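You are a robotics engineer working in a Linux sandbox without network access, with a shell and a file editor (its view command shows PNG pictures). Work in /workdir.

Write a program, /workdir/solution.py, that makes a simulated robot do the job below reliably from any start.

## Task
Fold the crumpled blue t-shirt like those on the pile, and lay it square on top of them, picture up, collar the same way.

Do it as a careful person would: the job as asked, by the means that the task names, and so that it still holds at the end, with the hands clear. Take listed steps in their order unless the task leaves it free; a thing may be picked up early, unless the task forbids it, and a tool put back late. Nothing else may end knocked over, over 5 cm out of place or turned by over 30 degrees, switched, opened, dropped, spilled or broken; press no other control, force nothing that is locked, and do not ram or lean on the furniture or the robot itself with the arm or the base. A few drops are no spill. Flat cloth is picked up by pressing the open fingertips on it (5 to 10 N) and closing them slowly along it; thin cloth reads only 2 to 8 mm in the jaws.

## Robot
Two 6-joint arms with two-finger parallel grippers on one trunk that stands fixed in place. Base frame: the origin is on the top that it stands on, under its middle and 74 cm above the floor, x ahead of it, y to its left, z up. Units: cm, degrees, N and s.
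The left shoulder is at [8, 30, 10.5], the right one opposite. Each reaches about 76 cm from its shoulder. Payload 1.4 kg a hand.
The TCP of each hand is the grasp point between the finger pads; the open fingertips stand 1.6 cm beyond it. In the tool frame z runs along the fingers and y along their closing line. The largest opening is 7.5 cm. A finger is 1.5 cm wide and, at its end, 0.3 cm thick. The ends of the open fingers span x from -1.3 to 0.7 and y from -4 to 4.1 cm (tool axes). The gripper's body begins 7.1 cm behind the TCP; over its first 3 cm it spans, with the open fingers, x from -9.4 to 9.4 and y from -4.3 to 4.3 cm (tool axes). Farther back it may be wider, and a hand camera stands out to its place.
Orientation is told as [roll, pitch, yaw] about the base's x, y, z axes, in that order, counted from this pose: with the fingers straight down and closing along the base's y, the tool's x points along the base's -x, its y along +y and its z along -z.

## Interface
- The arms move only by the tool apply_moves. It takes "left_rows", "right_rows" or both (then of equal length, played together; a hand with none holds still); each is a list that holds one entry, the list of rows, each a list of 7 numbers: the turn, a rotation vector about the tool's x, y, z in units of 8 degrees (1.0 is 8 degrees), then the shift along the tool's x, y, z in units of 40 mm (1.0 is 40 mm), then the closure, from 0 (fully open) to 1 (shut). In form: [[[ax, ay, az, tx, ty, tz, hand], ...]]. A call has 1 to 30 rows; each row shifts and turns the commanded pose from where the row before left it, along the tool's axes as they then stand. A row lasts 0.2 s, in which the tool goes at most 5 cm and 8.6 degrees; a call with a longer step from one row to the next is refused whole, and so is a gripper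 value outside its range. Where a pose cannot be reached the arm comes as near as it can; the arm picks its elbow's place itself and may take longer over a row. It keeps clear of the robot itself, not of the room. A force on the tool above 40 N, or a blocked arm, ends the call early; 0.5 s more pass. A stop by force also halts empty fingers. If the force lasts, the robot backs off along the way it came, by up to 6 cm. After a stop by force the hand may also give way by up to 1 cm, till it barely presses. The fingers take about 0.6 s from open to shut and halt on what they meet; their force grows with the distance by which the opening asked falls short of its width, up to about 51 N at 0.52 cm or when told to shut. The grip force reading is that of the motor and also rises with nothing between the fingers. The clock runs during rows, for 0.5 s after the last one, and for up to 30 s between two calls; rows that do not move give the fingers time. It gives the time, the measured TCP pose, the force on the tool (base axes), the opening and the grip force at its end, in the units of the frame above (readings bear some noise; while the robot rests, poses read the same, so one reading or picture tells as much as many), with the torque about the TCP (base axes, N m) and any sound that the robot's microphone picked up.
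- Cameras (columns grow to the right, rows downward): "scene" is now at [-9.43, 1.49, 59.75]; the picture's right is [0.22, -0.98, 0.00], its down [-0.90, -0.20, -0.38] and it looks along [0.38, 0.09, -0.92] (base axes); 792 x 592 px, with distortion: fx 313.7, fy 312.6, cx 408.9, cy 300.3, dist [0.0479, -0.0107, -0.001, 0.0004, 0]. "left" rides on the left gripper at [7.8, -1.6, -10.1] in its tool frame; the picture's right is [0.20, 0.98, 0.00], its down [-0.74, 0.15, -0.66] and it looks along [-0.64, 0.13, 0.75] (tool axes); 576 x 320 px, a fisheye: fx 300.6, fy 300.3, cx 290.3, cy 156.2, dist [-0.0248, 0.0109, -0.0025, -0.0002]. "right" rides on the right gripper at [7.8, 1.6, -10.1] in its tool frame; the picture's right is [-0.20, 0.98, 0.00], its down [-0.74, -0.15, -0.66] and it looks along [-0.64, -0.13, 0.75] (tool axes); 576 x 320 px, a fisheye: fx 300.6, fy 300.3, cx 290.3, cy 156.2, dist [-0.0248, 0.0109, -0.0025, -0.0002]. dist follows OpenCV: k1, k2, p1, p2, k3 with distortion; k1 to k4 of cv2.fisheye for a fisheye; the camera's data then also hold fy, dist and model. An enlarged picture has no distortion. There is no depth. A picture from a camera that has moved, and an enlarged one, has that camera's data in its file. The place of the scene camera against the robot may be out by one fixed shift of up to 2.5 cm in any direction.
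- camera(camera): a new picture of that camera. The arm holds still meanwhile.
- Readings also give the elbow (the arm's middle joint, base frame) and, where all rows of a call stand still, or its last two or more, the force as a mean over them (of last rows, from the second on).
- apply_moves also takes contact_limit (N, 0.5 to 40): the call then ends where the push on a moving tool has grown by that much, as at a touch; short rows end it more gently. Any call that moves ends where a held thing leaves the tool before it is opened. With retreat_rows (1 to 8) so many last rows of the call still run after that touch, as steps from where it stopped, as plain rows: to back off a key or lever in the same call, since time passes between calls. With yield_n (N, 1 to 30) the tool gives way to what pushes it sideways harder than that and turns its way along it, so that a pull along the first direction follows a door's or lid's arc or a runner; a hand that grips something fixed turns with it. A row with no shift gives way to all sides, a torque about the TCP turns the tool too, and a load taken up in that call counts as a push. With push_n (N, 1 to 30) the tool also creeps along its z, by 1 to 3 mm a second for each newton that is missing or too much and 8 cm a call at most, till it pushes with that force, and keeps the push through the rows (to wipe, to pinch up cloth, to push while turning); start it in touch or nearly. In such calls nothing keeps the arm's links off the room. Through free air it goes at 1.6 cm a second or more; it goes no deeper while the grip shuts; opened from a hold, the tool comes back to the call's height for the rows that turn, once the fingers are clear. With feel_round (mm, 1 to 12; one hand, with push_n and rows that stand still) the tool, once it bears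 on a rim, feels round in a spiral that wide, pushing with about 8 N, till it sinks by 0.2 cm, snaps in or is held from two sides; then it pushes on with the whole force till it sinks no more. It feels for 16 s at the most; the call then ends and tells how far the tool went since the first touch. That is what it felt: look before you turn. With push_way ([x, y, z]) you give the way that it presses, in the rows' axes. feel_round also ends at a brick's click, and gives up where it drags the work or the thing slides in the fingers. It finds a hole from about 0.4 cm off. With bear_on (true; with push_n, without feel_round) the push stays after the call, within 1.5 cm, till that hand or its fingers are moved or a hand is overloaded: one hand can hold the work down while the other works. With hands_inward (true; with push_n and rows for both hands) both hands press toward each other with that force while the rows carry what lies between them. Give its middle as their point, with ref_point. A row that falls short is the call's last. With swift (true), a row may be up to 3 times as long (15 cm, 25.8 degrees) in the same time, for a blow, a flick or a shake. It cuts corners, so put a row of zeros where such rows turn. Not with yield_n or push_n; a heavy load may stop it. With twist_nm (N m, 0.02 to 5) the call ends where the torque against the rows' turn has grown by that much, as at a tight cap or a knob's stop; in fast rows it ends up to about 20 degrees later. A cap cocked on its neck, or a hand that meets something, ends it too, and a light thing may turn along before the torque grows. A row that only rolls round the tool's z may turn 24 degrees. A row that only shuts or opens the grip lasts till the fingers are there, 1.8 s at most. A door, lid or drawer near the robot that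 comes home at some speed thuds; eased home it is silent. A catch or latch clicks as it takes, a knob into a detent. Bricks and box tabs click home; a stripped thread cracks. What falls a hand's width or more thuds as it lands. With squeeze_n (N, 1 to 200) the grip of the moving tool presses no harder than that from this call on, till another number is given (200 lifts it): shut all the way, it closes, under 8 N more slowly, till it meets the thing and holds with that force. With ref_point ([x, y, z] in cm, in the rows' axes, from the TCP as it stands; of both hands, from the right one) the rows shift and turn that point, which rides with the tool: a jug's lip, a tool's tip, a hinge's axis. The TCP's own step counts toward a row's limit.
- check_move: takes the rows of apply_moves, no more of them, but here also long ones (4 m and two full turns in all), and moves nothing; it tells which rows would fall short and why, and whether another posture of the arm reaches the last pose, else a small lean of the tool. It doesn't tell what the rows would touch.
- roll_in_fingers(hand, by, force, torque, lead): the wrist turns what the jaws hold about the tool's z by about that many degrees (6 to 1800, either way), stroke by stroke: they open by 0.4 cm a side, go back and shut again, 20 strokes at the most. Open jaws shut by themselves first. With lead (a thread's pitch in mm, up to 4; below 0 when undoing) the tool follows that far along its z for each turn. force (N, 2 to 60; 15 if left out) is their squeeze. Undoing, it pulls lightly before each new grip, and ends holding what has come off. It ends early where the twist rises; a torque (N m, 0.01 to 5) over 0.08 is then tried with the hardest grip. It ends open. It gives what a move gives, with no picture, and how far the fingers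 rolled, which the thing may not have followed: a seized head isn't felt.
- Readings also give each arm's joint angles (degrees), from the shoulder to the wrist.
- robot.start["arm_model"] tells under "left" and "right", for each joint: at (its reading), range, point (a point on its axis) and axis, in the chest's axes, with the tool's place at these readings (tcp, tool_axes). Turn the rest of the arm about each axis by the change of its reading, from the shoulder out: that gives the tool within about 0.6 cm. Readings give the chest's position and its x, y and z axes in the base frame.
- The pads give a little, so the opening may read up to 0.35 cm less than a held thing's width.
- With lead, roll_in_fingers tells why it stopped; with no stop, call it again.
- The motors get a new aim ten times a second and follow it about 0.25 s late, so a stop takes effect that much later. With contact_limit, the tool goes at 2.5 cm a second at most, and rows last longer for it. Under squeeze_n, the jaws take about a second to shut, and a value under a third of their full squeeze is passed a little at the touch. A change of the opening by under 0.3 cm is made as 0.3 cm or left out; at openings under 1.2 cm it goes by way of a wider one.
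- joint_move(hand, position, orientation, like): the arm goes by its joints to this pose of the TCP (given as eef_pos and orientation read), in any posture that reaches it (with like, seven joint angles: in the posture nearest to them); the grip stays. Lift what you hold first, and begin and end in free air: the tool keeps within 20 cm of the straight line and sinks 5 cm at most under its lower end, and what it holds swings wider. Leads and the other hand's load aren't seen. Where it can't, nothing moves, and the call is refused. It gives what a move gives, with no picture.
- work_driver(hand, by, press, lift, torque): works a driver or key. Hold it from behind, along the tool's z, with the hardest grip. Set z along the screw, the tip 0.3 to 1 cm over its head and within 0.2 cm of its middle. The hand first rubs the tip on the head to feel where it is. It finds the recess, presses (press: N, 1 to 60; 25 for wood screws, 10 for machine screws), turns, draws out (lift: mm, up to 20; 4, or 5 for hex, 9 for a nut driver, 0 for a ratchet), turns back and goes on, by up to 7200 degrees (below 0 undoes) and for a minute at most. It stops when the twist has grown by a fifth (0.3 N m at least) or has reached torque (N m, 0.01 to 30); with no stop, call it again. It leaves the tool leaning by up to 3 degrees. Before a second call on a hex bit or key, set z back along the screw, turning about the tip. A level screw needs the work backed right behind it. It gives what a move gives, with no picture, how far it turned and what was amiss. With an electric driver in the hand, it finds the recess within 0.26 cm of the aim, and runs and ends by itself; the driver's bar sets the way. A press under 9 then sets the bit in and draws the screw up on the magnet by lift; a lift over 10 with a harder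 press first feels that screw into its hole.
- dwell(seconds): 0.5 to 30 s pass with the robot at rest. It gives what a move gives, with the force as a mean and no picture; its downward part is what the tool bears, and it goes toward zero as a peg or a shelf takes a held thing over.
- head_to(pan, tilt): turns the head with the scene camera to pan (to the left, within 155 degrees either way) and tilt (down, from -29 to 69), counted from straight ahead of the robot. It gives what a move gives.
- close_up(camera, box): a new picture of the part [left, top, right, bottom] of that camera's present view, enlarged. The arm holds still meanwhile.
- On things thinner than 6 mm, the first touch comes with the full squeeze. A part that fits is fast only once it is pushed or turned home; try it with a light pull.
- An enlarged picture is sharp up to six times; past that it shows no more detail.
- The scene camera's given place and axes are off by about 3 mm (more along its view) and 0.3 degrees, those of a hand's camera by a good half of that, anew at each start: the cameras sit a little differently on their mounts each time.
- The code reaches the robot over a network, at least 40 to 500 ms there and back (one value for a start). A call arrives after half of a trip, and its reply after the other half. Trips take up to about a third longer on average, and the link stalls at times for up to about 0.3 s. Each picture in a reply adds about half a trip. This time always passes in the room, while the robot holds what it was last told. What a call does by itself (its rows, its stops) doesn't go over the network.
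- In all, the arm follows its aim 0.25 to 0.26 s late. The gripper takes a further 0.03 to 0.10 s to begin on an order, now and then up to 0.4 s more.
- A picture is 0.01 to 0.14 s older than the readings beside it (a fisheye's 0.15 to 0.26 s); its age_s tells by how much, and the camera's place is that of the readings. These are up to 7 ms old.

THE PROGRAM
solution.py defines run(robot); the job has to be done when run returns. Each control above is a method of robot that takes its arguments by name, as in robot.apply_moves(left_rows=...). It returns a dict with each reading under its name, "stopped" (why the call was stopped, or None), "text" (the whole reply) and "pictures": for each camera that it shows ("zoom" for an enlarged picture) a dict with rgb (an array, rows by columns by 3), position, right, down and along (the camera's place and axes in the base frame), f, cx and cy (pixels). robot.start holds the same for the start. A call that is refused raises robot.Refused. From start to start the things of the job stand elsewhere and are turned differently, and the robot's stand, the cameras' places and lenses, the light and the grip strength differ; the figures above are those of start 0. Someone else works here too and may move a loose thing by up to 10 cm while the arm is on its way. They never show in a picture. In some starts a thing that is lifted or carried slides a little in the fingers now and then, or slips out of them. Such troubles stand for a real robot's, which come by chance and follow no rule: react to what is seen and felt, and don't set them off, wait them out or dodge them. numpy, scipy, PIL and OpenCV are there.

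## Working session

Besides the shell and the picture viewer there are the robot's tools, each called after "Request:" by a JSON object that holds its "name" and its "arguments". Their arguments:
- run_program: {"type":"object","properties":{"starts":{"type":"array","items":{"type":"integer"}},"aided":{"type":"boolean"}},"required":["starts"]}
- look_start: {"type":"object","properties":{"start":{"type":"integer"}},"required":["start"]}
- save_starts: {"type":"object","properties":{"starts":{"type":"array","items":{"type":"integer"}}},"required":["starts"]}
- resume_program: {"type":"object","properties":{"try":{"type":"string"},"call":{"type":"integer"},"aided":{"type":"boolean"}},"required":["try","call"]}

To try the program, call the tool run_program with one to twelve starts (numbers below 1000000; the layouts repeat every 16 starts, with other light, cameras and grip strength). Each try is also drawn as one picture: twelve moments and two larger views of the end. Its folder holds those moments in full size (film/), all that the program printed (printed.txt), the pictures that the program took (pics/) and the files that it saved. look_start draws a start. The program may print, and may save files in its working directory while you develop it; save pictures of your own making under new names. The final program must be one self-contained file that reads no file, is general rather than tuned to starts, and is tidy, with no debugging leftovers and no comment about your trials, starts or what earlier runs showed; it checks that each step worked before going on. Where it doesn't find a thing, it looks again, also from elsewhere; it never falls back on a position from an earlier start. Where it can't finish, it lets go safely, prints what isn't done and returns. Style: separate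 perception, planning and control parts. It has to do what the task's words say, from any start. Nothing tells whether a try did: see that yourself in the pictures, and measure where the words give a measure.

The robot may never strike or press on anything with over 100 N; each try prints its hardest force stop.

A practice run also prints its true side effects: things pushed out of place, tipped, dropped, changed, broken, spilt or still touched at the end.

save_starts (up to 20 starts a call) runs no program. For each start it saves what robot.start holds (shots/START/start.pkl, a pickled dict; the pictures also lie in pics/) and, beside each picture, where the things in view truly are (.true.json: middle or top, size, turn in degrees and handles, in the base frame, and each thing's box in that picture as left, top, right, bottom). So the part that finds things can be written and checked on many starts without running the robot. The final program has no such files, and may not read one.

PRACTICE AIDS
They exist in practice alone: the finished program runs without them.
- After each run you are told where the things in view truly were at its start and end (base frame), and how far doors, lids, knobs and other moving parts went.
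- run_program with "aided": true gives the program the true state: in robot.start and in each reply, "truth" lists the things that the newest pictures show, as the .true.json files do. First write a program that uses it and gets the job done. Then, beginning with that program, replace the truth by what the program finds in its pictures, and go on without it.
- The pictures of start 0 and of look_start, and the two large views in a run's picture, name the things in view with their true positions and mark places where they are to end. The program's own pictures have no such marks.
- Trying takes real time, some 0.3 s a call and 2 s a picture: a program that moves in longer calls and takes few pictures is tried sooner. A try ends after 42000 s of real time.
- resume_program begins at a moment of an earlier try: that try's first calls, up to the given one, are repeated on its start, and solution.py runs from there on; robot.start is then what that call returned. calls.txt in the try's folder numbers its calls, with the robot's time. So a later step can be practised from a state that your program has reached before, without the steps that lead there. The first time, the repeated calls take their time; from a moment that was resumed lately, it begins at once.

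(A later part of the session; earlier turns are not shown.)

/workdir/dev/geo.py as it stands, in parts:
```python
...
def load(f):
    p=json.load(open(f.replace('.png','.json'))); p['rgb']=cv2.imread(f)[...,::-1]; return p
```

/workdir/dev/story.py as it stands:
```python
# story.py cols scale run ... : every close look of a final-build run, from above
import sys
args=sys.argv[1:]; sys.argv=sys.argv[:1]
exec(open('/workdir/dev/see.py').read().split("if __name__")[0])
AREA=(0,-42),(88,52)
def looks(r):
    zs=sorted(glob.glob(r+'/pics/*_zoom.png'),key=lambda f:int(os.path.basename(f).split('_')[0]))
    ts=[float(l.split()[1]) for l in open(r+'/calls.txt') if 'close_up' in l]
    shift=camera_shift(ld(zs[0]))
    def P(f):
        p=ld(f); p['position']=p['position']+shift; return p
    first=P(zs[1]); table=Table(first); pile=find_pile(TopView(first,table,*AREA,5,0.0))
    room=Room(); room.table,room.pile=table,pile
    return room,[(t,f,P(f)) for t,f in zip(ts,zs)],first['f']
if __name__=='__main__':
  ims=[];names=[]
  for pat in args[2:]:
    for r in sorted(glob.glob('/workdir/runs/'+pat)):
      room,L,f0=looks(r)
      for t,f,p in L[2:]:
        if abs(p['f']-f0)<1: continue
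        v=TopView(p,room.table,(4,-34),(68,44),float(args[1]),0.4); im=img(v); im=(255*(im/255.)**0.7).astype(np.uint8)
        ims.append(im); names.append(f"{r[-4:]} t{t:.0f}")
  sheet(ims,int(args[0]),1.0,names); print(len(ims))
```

View /workdir/pics/j0.png

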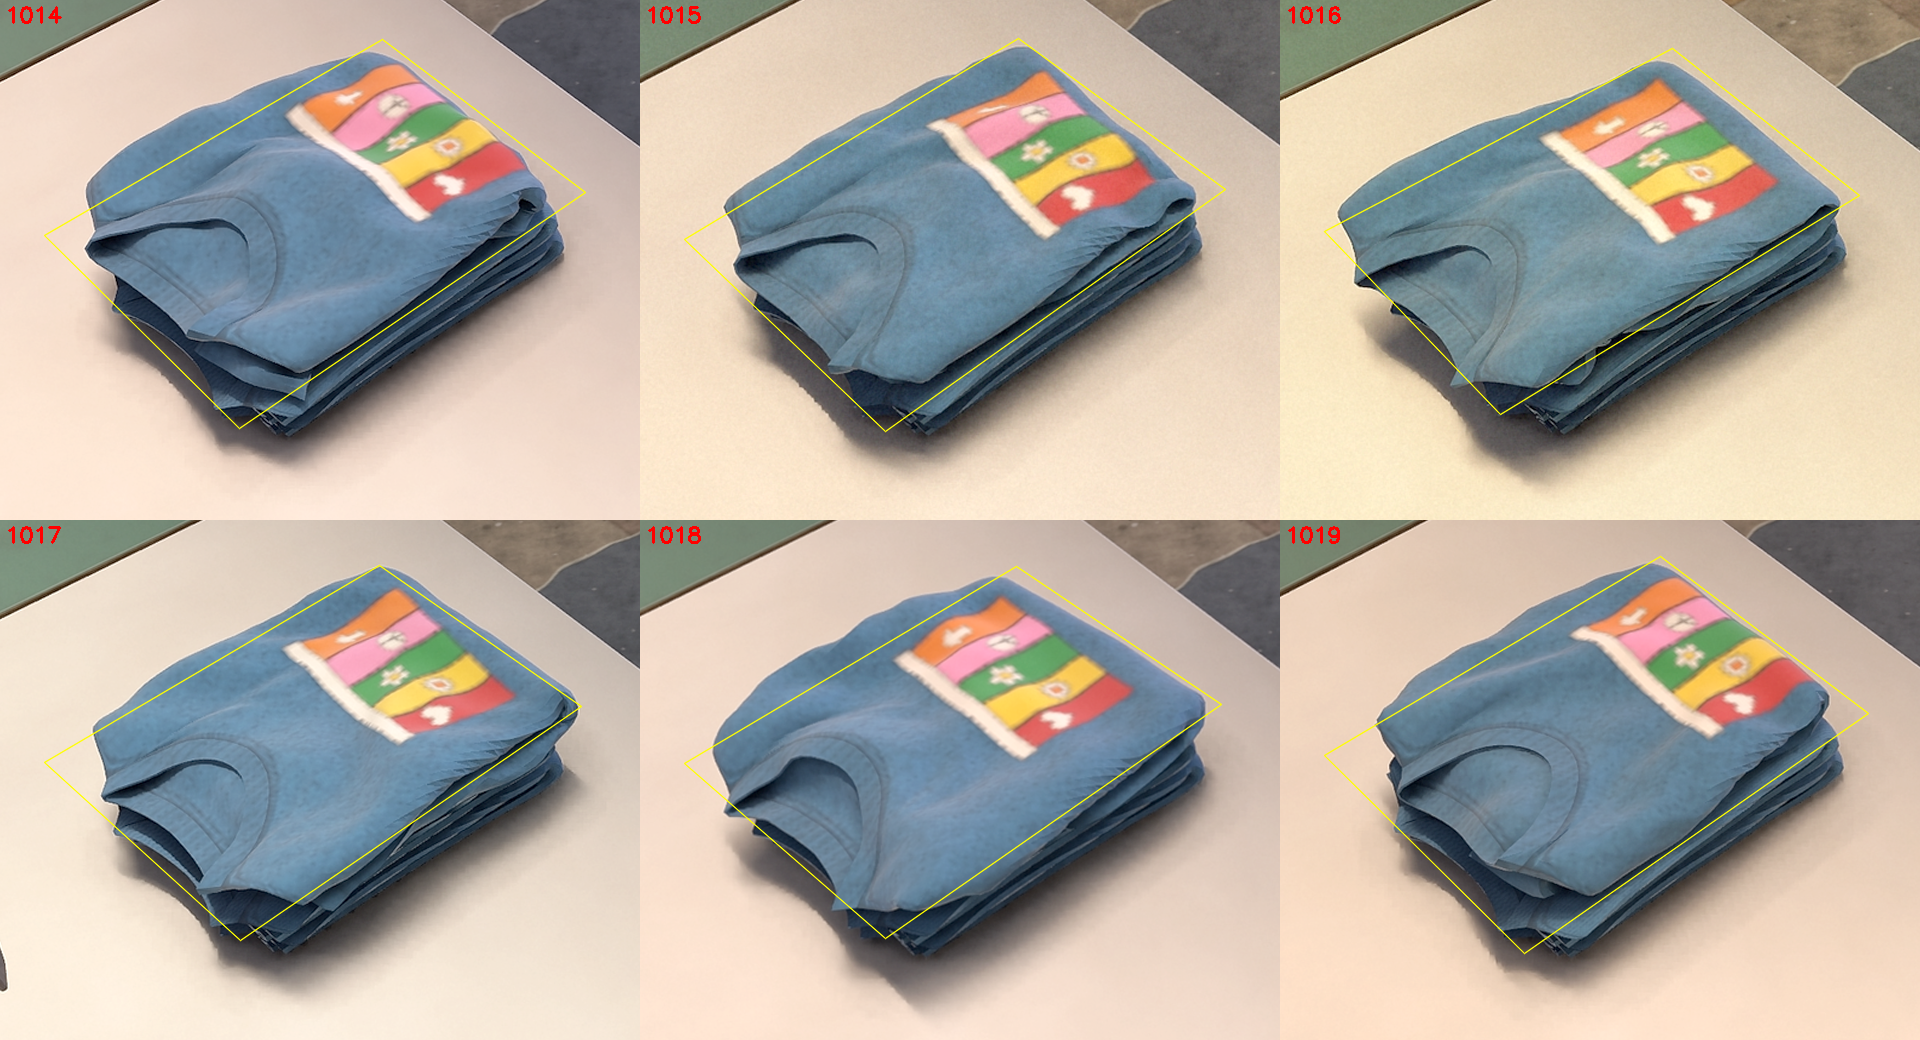

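View /workdir/pics/j1.png

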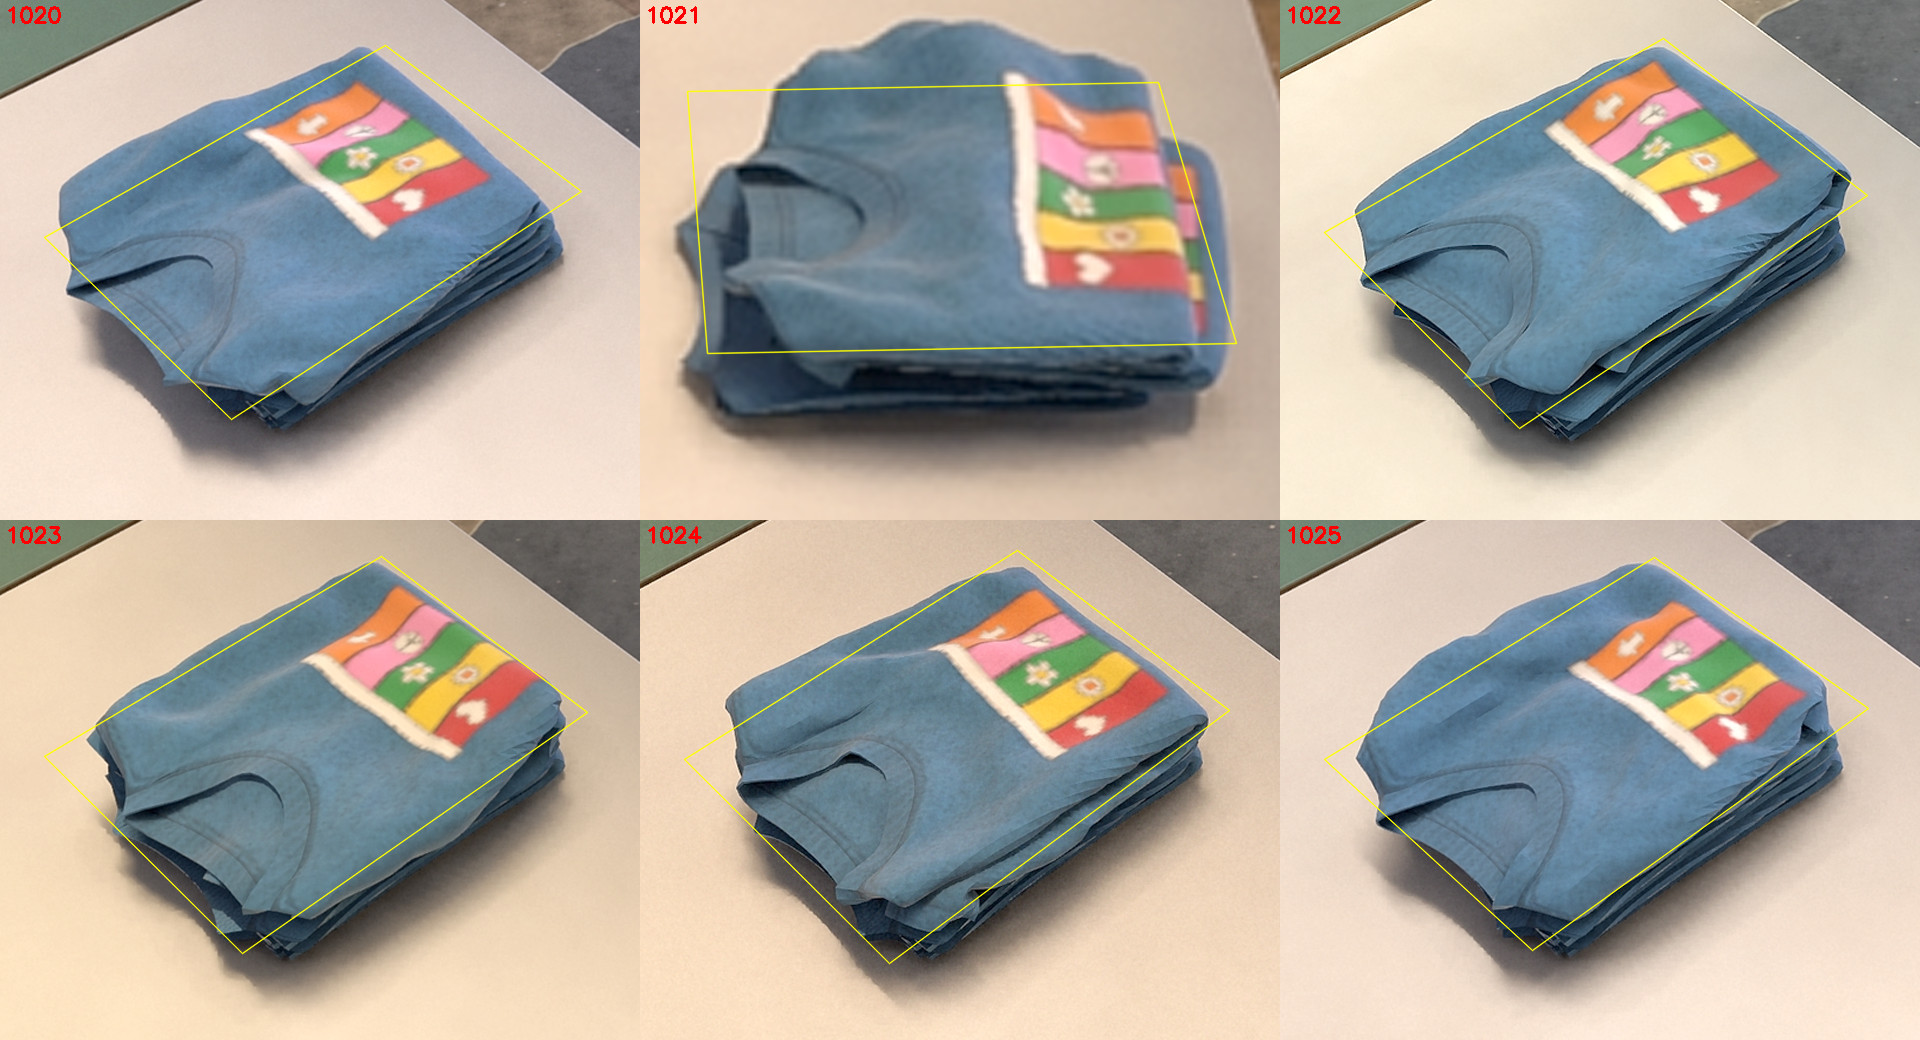

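View /workdir/pics/t.png

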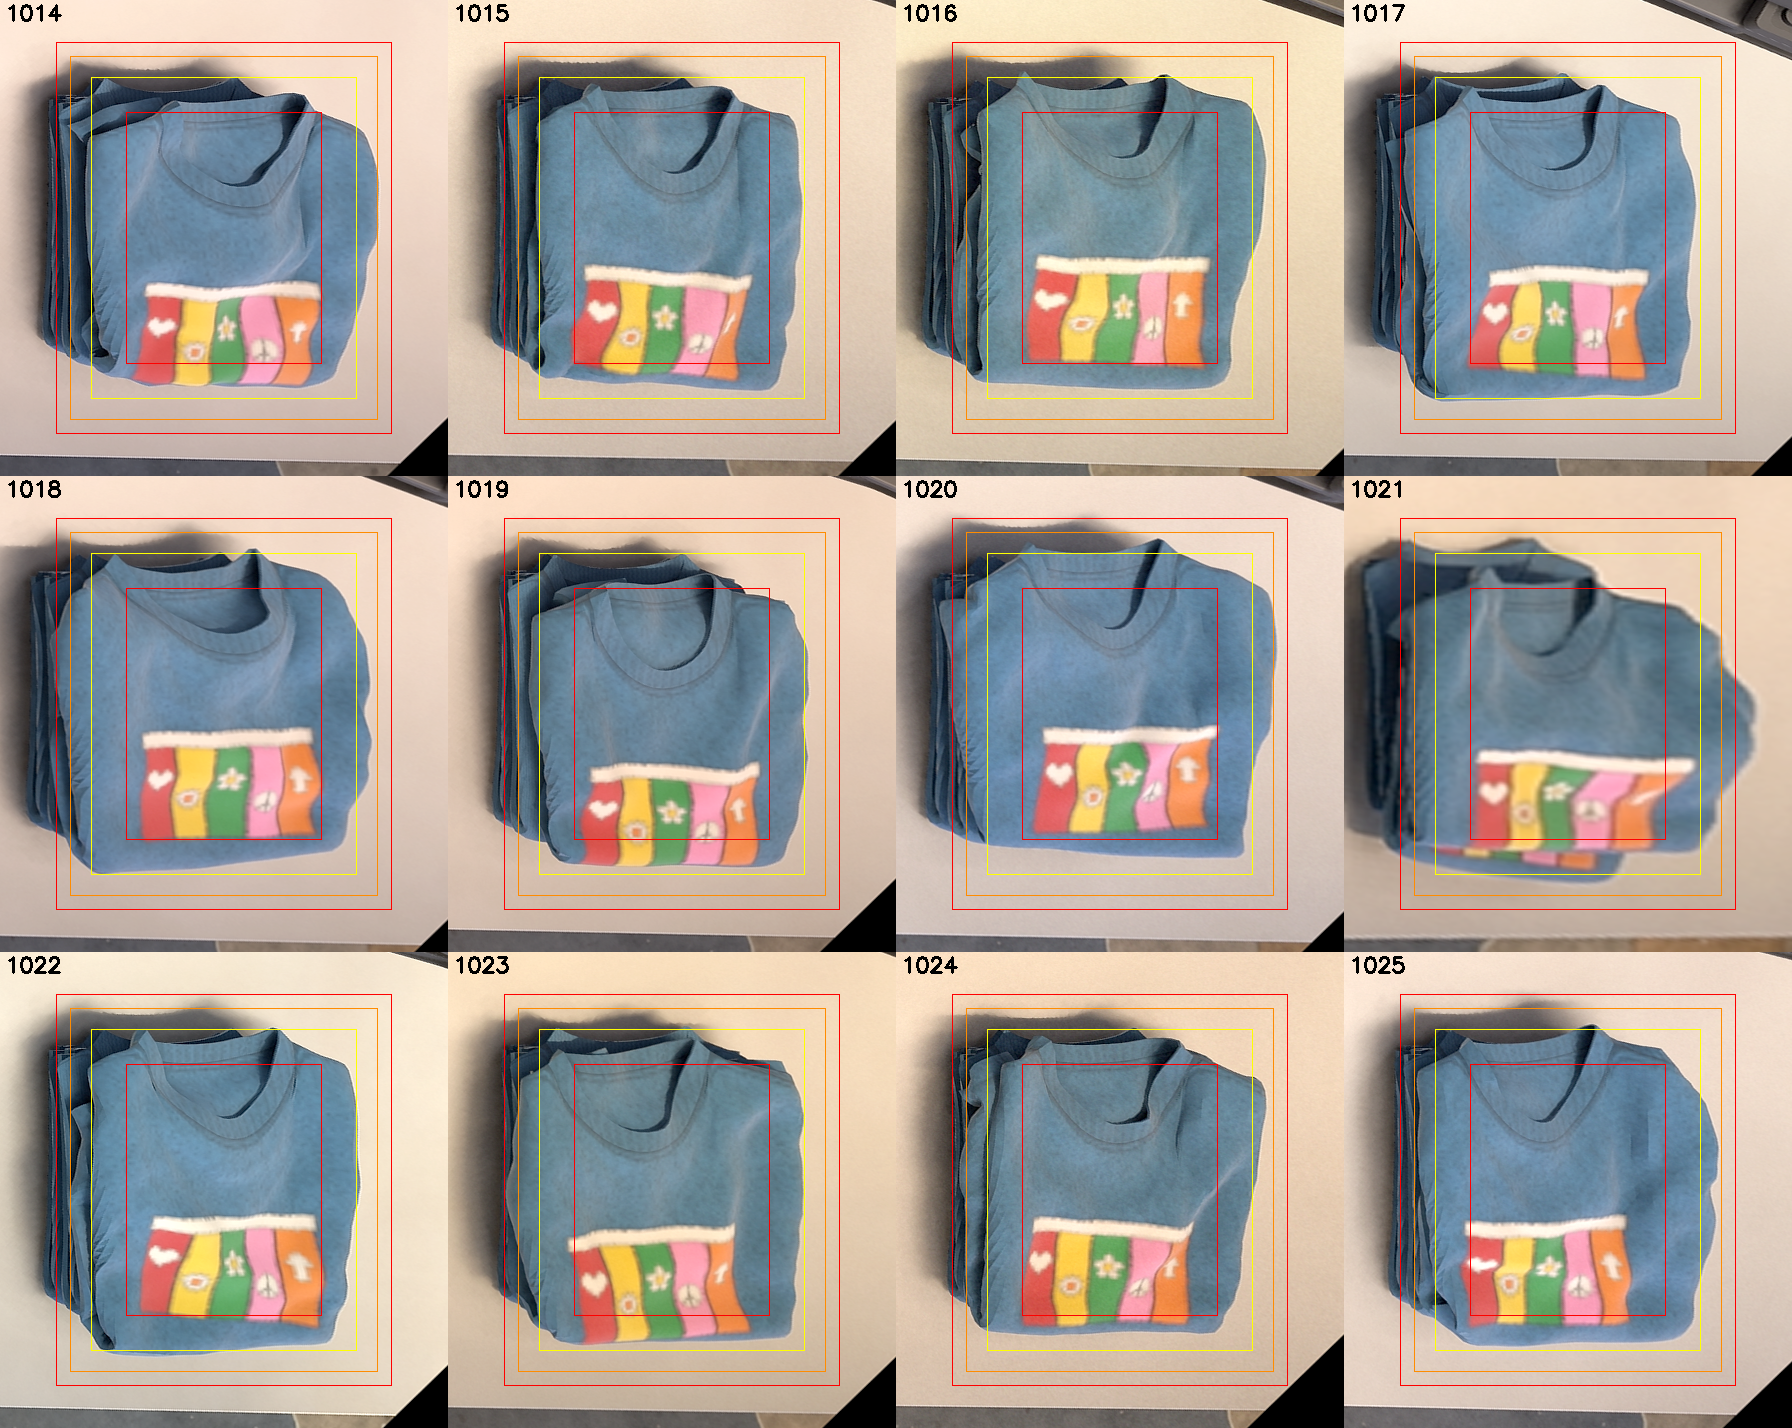

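View /workdir/runs/060_start1021/film.png

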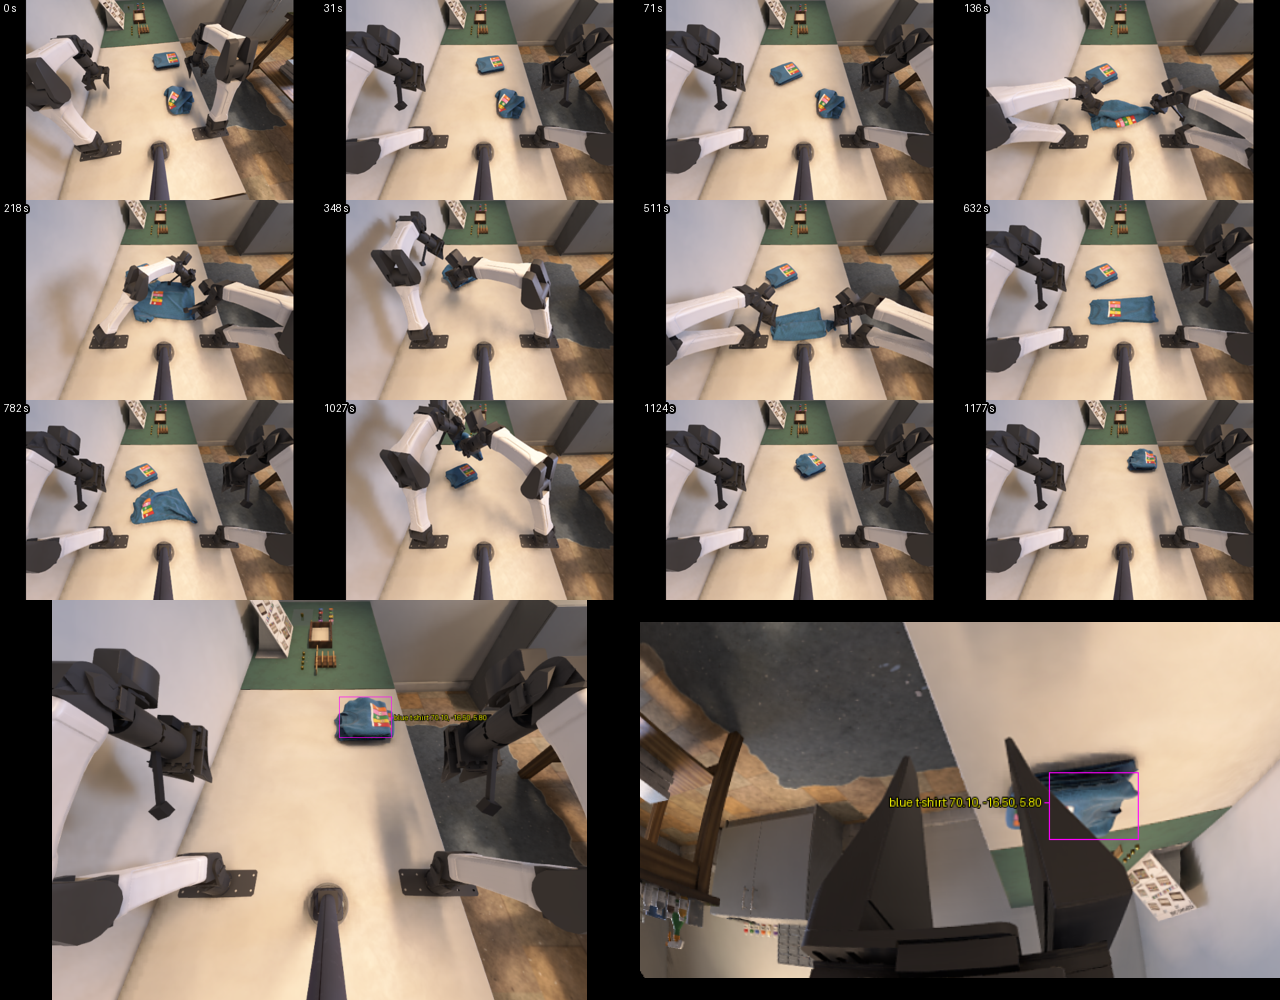

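```bash
cd /workdir && ls runs/060_start1021 runs/060_start1021/film && ls runs/060_start1021/pics | tail -40 && tail -50 runs/060_start1021/calls.txt | cut -c1-200; cat dev/revset.py; cat dev/rev4.py
```

```text
runs/060_start1021:
calls.txt
film
film.png
pics
printed.txt
solution.py

runs/060_start1021/film:
00_0s.png
01_31s.png
02_71s.png
03_136s.png
04_218s.png
05_348s.png
06_511s.png
07_632s.png
08_782s.png
09_1027s.png
10_1124s.png
11_1177s.png
697_zoom.json
697_zoom.png
698_zoom.json
698_zoom.png
708_scene.json
708_scene.png
709_zoom.json
709_zoom.png
710_zoom.json
710_zoom.png
720_scene.json
720_scene.png
721_zoom.json
721_zoom.png
722_zoom.json
722_zoom.png
732_scene.json
732_scene.png
733_zoom.json
733_zoom.png
734_zoom.json
734_zoom.png
744_scene.json
744_scene.png
745_zoom.json
745_zoom.png
746_zoom.json
746_zoom.png
756_scene.json
756_scene.png
757_zoom.json
757_zoom.png
758_zoom.json
758_zoom.png
768_scene.json
768_scene.png
769_zoom.json
769_zoom.png
770_zoom.json
770_zoom.png
666 1107.5 s close_up
667 1107.9 s close_up
668 1108.4 s check_move
669 1112.1 s apply_moves
670 1112.3 s check_move
671 1115.6 s apply_moves
672 1115.8 s check_move
673 1118.4 s apply_moves
674 1118.7 s check_move
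675 1122.5 s apply_moves
676 1123.7 s head_to
677 1123.9 s camera
678 1124.2 s close_up
679 1124.7 s close_up
680 1125.2 s check_move
681 1129.5 s apply_moves
682 1129.8 s check_move
683 1133.1 s apply_moves
684 1133.4 s check_move
685 1136.1 s apply_moves
686 1136.5 s check_move
687 1140.4 s apply_moves
688 1141.6 s head_to
689 1141.8 s camera
690 1142.2 s close_up
691 1142.7 s close_up
692 1143.1 s check_move
693 1147.5 s apply_moves
694 1147.8 s check_move
695 1150.6 s apply_moves
696 1150.8 s check_move
697 1153.5 s apply_moves
698 1153.9 s check_move
699 1158.0 s apply_moves
700 1159.2 s head_to
701 1159.4 s camera
702 1159.8 s close_up
703 1160.2 s close_up
704 1160.6 s check_move
705 1164.4 s apply_moves
706 1164.6 s check_move
707 1167.3 s apply_moves
708 1167.6 s check_move
709 1170.1 s apply_moves
710 1170.4 s check_move
711 1174.1 s apply_moves
712 1175.4 s head_to
713 1175.6 s camera
714 1175.9 s close_up
715 1176.4 s close_up
# revset.py : collects all review pictures (with table, pile, truth) into /tmp/revset.pkl
import sys
sys.argv=sys.argv[:1]
exec(open('/workdir/dev/story.py').read().split('\nif __name__')[0])
out=[]
for r in sorted(glob.glob('/workdir/runs/05[2-9]_*')+glob.glob('/workdir/runs/06*'),key=lambda r:[int(x) for x in re.findall(r'\d+',r)]):
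    name=r.split('/')[-1].replace('_start','s')[1:]
    if os.path.exists(r+'/marks.txt'):
        for k,ms in marks(r).items():
            if not any(l in('done','review') for l,_ in ms): continue
            d=pickle.load(open(f'{r}/look{k:02d}.pkl','rb'))
            out.append(dict(name=f'{name}#{k}',white=d['white'],edge=d['edge'],pile=d['pile'],pic=d['pics'][-1][0],truth=d['truth'],t=d['t']))
    elif not glob.glob(r+'/look*.pkl') and len(glob.glob(r+'/pics/*_zoom.png'))>4:
        room,L,f0=looks(r); far=room.pile.centre[1]<0
        for k,(t,f,p) in enumerate(L):
            if k<2 or t-L[k-1][0]<50 or t-L[k-1][0]>90 or abs(p['f']-f0)<1: continue
            wide=TopView(L[k-2][2],room.table,*AREA,5,0.0)
            room.pile=find_pile(wide,room.pile) or (far and next((q for q in [Pile(wide,c,Print(wide,c)) for c in wide.patches(wide.cloth,250) if Print(wide,c).whole] if q.centre[0]>45),None)) or room.pile
            c=project(p,raised(room.pile.centre,0.0))
            if norm(c-np.array(p['rgb'].shape[1::-1])/2)>130: continue
            out.append(dict(name=f'{name}t{t:.0f}',white=room.table.white,edge=room.table.edge,pile=dict(room.pile.__dict__),pic=p,truth=None,t=t))
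pickle.dump(out,open('/tmp/revset.pkl','wb')); print(len(out),[o['name'] for o in out])
import sys
args=sys.argv[1:]; sys.argv=sys.argv[:1]
exec(open('/workdir/dev/see.py').read().split("if __name__")[0])
D=[d for d in pickle.load(open('/tmp/revset.pkl','rb')) if not d['name'].startswith('58') and (not args or d['name'].startswith(tuple(args)))]
for d in D:
    room=objs(d); pile=room.pile
    v=TopView(d['pic'],room.table,pile.centre-22,pile.centre+22,10,pile.height+FOLDED_HEIGHT); S=Stacked(v,pile)
    if not S.print.whole: print(d['name'],'no print'); continue
    print('%-13s over %.1f turn %5.1f off %4.1f %4.1f mid %4.1f exc %4.1f %4.1f w %4.1f flap %4.1f size %.1f %.1f'%(d['name'],S.overhang,S.turn,*S.offset,S.off_middle,*S.excess,S.excess.sum(),S.flap,*S.print.size),'|',(S.fault(0.72) or '')[:22],'|',(S.fault(1) or '')[:22])
```

```bash
cd /workdir && python3 - <<'E'
import glob,cv2,numpy as np,re
fs=sorted(glob.glob('runs/060_start1021/pics/*_zoom.png'))
fs=[f for f in fs if int(f.split('/')[-1][:3])>=660]
ims=[]
for f in fs:
    im=cv2.imread(f); print(f,im.shape)
    im=cv2.resize(im,(476,356),interpolation=cv2.INTER_AREA); cv2.putText(im,f.split('/')[-1][:3],(5,20),0,0.7,(0,0,255),2); ims.append(im)
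while len(ims)%4: ims.append(ims[0]*0)
cv2.imwrite('pics/s1021.png',np.vstack([np.hstack(ims[i:i+4]) for i in range(0,len(ims),4)]))
E
sed -i "s#glob.glob('/workdir/runs/05\[2-9\]_\*')+##" dev/revset.py && timeout 550 python3 dev/revset.py && python3 dev/rev4.py 60
```

```text
runs/060_start1021/pics/692_zoom.png (588, 792, 3)
runs/060_start1021/pics/697_zoom.png (588, 792, 3)
runs/060_start1021/pics/698_zoom.png (588, 792, 3)
runs/060_start1021/pics/709_zoom.png (588, 792, 3)
runs/060_start1021/pics/710_zoom.png (588, 792, 3)
runs/060_start1021/pics/721_zoom.png (588, 792, 3)
runs/060_start1021/pics/722_zoom.png (588, 792, 3)
runs/060_start1021/pics/733_zoom.png (588, 792, 3)
runs/060_start1021/pics/734_zoom.png (588, 792, 3)
runs/060_start1021/pics/745_zoom.png (588, 792, 3)
runs/060_start1021/pics/746_zoom.png (588, 792, 3)
runs/060_start1021/pics/757_zoom.png (588, 792, 3)
runs/060_start1021/pics/758_zoom.png (588, 792, 3)
runs/060_start1021/pics/769_zoom.png (588, 792, 3)
runs/060_start1021/pics/770_zoom.png (588, 792, 3)
22 ['60s1014t253', '60s1015t559', '60s1015t925', '60s1016t268', '60s1016t1061', '60s1017t257', '60s1017t549', '60s1018t245', '60s1018t540', '60s1018t859', '60s1019t496', '60s1020t352', '60s1020t1489', '60s1021t381', '60s1021t720', '60s1021t1070', '60s1022t264', '60s1022t548', '60s1023t458', '60s1023t926', '60s1024t315', '60s1025t276']
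60s1014t253   over 0.8 turn  -1.2 off  0.8 -1.2 mid -0.0 exc -1.1  0.7 w -0.4 flap  0.8 size 12.8 7.2 |  | 
60s1015t559   over 0.0 turn   1.0 off -0.3 -2.5 mid  0.3 exc  0.5 -0.9 w -0.4 flap  0.8 size 12.2 7.5 | it is not flush with t | 
60s1015t925   over 0.0 turn  -3.1 off  0.2 -0.6 mid -0.4 exc -1.4 -1.0 w -2.4 flap  0.4 size 12.0 7.7 | it is not as wide as t | 
60s1016t268   over 1.5 turn   0.8 off  1.8 -0.0 mid -0.6 exc -2.3  1.3 w -1.0 flap  1.0 size 12.9 7.7 | it is not flush with t | 
60s1016t1061  over 0.1 turn  -2.5 off  0.2  0.4 mid  0.3 exc -1.1 -0.2 w -1.2 flap  1.1 size 12.8 7.9 |  | 
60s1017t257   over 0.1 turn -10.1 off  0.5 -0.8 mid -0.6 exc -1.0 -1.3 w -2.3 flap  0.9 size 12.0 7.4 | it lies askew | it lies askew
60s1017t549   over 0.1 turn   0.1 off -0.2 -0.9 mid  0.5 exc -0.1 -0.9 w -1.0 flap  0.8 size 12.4 7.9 |  | 
60s1018t245   over 1.2 turn   1.7 off  0.8  0.5 mid  0.9 exc  1.6  1.0 w  2.6 flap  1.4 size 12.7 7.9 | it is not as wide as t | 
60s1018t540   over 0.5 turn   2.4 off  0.2  0.6 mid  2.0 exc  1.6  0.4 w  2.0 flap  1.4 size 12.2 8.1 | a corner sticks out | 
60s1018t859   over 0.8 turn   1.3 off  0.2  0.5 mid  1.1 exc  0.4  0.6 w  1.0 flap  0.8 size 12.7 8.0 |  | 
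60s1019t496   over 0.0 turn   0.5 off  0.4 -1.6 mid  0.2 exc -0.8 -0.4 w -1.1 flap  0.7 size 12.6 7.1 |  | 
60s1020t352   over 1.4 turn   4.7 off -0.1  0.7 mid  1.2 exc  2.5  1.3 w  3.8 flap  1.6 size 12.8 7.7 | it is not as wide as t | it is not as wide as t
60s1020t1489  over 1.5 turn  -2.1 off  0.2  0.8 mid  0.8 exc  0.7  1.3 w  2.0 flap  1.1 size 12.6 7.6 | it is not flush with t | 
60s1021t381   over 0.8 turn   0.7 off -1.1  1.5 mid  0.2 exc  2.5 -0.1 w  2.4 flap  1.1 size 12.8 8.3 | it is not flush with t | 
60s1021t720   over 0.8 turn   5.0 off -1.3  1.4 mid  0.7 exc  3.9  0.6 w  4.6 flap  1.3 size 12.5 8.1 | it is not as wide as t | it is not as wide as t
60s1021t1070  over 0.8 turn   1.5 off -0.7  1.0 mid  0.7 exc  1.3  0.6 w  2.0 flap  1.5 size 13.5 7.0 | a corner sticks out | 
60s1022t264   over 0.1 turn   3.2 off  0.4 -0.5 mid  0.3 exc -0.4 -0.7 w -1.1 flap  1.4 size 11.9 7.8 | a corner sticks out | 
60s1022t548   over 0.0 turn  -1.4 off  0.4 -0.0 mid  0.9 exc -1.3 -0.6 w -1.9 flap  0.6 size 13.0 7.7 |  | 
60s1023t458   over 0.0 turn  -3.4 off  0.9 -0.6 mid -0.4 exc -2.3 -0.8 w -3.1 flap  0.2 size 12.3 7.8 | it is not as wide as t | it is not as wide as t
60s1023t926   over 0.0 turn   2.0 off -0.9 -1.2 mid  0.0 exc  1.8 -1.1 w  0.7 flap  0.9 size 11.8 8.0 |  | 
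60s1024t315   over 0.6 turn  -4.4 off  0.6 -0.7 mid -1.0 exc -0.9  0.5 w -0.5 flap  0.9 size 12.0 7.5 |  | 
60s1025t276   over 0.7 turn   1.1 off  0.3 -0.3 mid -1.2 exc -0.2  0.6 w  0.4 flap  0.6 size 11.9 7.7 |  | 
```

View /workdir/pics/s1021.png

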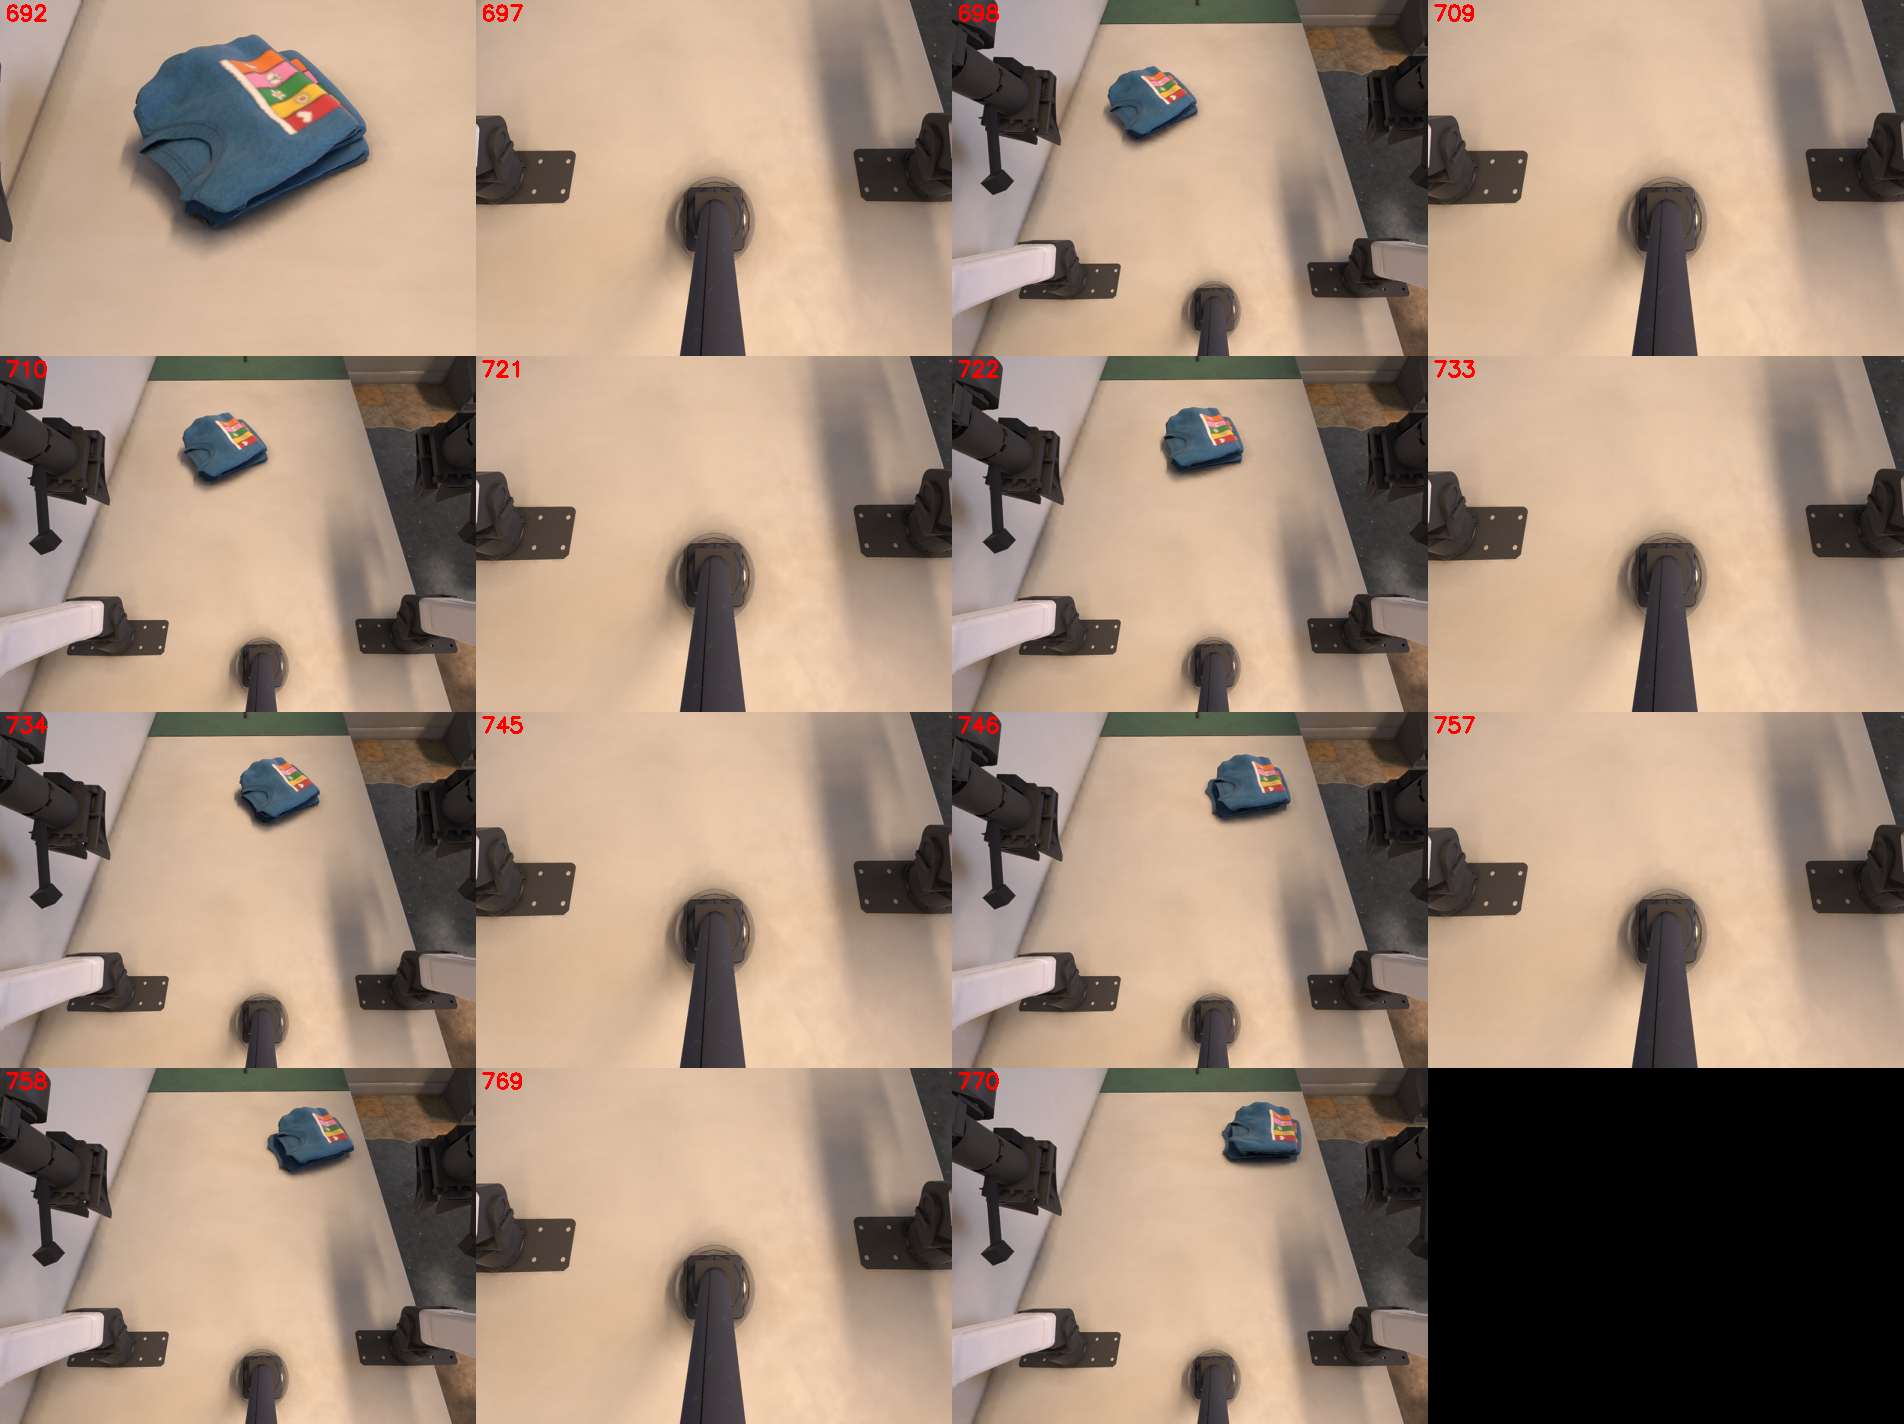

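```bash
cd /workdir && grep -n "FOLDED_SIZE\s*=\|PRINT_SIZE\s*=\|FOLDED_HEIGHT\s*=" solution.py; f=$(ls shots/*/pics/*scene*.true.json 2>/dev/null | head -1); echo $f; python3 -c "
import json,sys
for t in json.load(open('$f')): print(t)
" | cut -c1-420; cat dev/judge2.py; for r in runs/060_*; do echo $r $(awk '{print $4}' $r/calls.txt | sort | uniq -c | tr '\n' ' ') $(grep -ci "stop\|left the\|refus" $r/calls.txt); done; grep -hi "stop\|left the\|refus" runs/060_*/calls.txt | cut -d' ' -f4- | cut -c1-120 | sort | uniq -c | sort -rn | head -20
python3 - <<'E'
import glob,cv2,numpy as np
ims=[]
for s,f in [(1021,'runs/060_start1021/pics/692_zoom.png')]+[(s,sorted(glob.glob(f'runs/060_start{s}/pics/*_zoom.png'))[-1]) for s in (1019,1020,1023,1024,1025)]:
    im=cv2.imread(f)[30:430,160:660]
    im=cv2.resize(im,None,fx=1.3,fy=1.3,interpolation=cv2.INTER_CUBIC); cv2.putText(im,str(s),(5,22),0,0.8,(0,0,255),2); ims.append(im)
cv2.imwrite('pics/close.png',np.vstack([np.hstack(ims[:3]),np.hstack(ims[3:])]))
E
```

```text
53:PRINT_SIZE = np.array([12.4, 8.3])
55:FOLDED_SIZE = np.array([18.9, 22.9])
56:FOLDED_HEIGHT = 2.1
shots/0/pics/000_scene.true.json
time_s
things
# judge2.py z run-glob ... : end picture from above, in the pile's axes (collar up), with the pile's true outline
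import sys
args=sys.argv[1:]; sys.argv=sys.argv[:1]
exec(open('/workdir/dev/see.py').read().split("if __name__")[0])
TRUE={'A':((42.7,21.7),136),'B':((46.2,25.2),136),'C':((53.3,32.3),136),'D':((70.5,-14.9),90)}
def lay(n):
    n%=16; return 'A' if n in(0,2) else 'C' if n in(8,9,10,12) else 'D' if n==13 else 'B'
Z=float(args[0]); ims=[]; K=14
for pat in args[1:]:
  for r in sorted(glob.glob('/workdir/runs/'+pat),key=lambda r:[int(x) for x in re.findall(r'\d+',r)]):
    n=int(r.split('start')[-1]); c,up=TRUE[lay(n)]; c=np.array(c); ax=turn2(up-90)
    zs=sorted(glob.glob(r+'/pics/*_zoom.png'),key=lambda f:int(os.path.basename(f).split('_')[0]))
    shift=camera_shift(ld(zs[0])); last=ld(zs[-1]); last['position']=last['position']+shift
    j,i=np.meshgrid(np.arange(32*K),np.arange(34*K)); loc=np.stack([(j/K-16),(17-i/K)],-1)
    q=project(last,raised(c+loc@ax.T,Z)).astype(np.float32)
    im=cv2.remap(np.ascontiguousarray(last['rgb'][...,::-1]),q[...,0],q[...,1],cv2.INTER_CUBIC)
    im=(255*np.clip(im/np.percentile(im,99.5),0,1)**0.75).astype(np.uint8)
    for d,col in((0,(0,255,255)),(1.5,(0,140,255)),(2.5,(0,0,255)),(-2.5,(0,0,255))):
        cv2.rectangle(im,(int((16-9.45-d)*K),int((17-11.45-d)*K)),(int((16+9.45+d)*K),int((17+11.45+d)*K)),col,1)
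    cv2.putText(im,str(n),(5,20),0,.7,(0,0,0),2); ims.append(im)
while len(ims)%4: ims.append(0*ims[0])
cv2.imwrite('/workdir/pics/t.png',np.vstack([np.hstack(ims[j:j+4]) for j in range(0,len(ims),4)]))
runs/060_start1014 71 apply_moves 1 camera 57 check_move 23 close_up 1 head_to 2 joint_move 0
runs/060_start1015 216 apply_moves 1 camera 172 check_move 70 close_up 1 head_to 2 joint_move 0
runs/060_start1016 320 apply_moves 1 camera 219 check_move 110 close_up 1 head_to 2 joint_move 0
runs/060_start1017 154 apply_moves 1 camera 125 check_move 46 close_up 1 head_to 4 joint_move 0
runs/060_start1018 244 apply_moves 1 camera 198 check_move 73 close_up 1 head_to 2 joint_move 0
runs/060_start1019 139 apply_moves 1 camera 112 check_move 45 close_up 1 head_to 2 joint_move 0
runs/060_start1020 353 apply_moves 1 camera 284 check_move 116 close_up 1 head_to 2 joint_move 0
runs/060_start1021 313 apply_moves 14 camera 261 check_move 99 close_up 14 head_to 14 joint_move 0
runs/060_start1022 159 apply_moves 1 camera 126 check_move 48 close_up 1 head_to 4 joint_move 0
runs/060_start1023 268 apply_moves 1 camera 216 check_move 90 close_up 1 head_to 2 joint_move 0
runs/060_start1024 70 apply_moves 1 camera 56 check_move 23 close_up 1 head_to 2 joint_move 0
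runs/060_start1025 78 apply_moves 1 camera 61 check_move 23 close_up 1 head_to 2 joint_move 0
```

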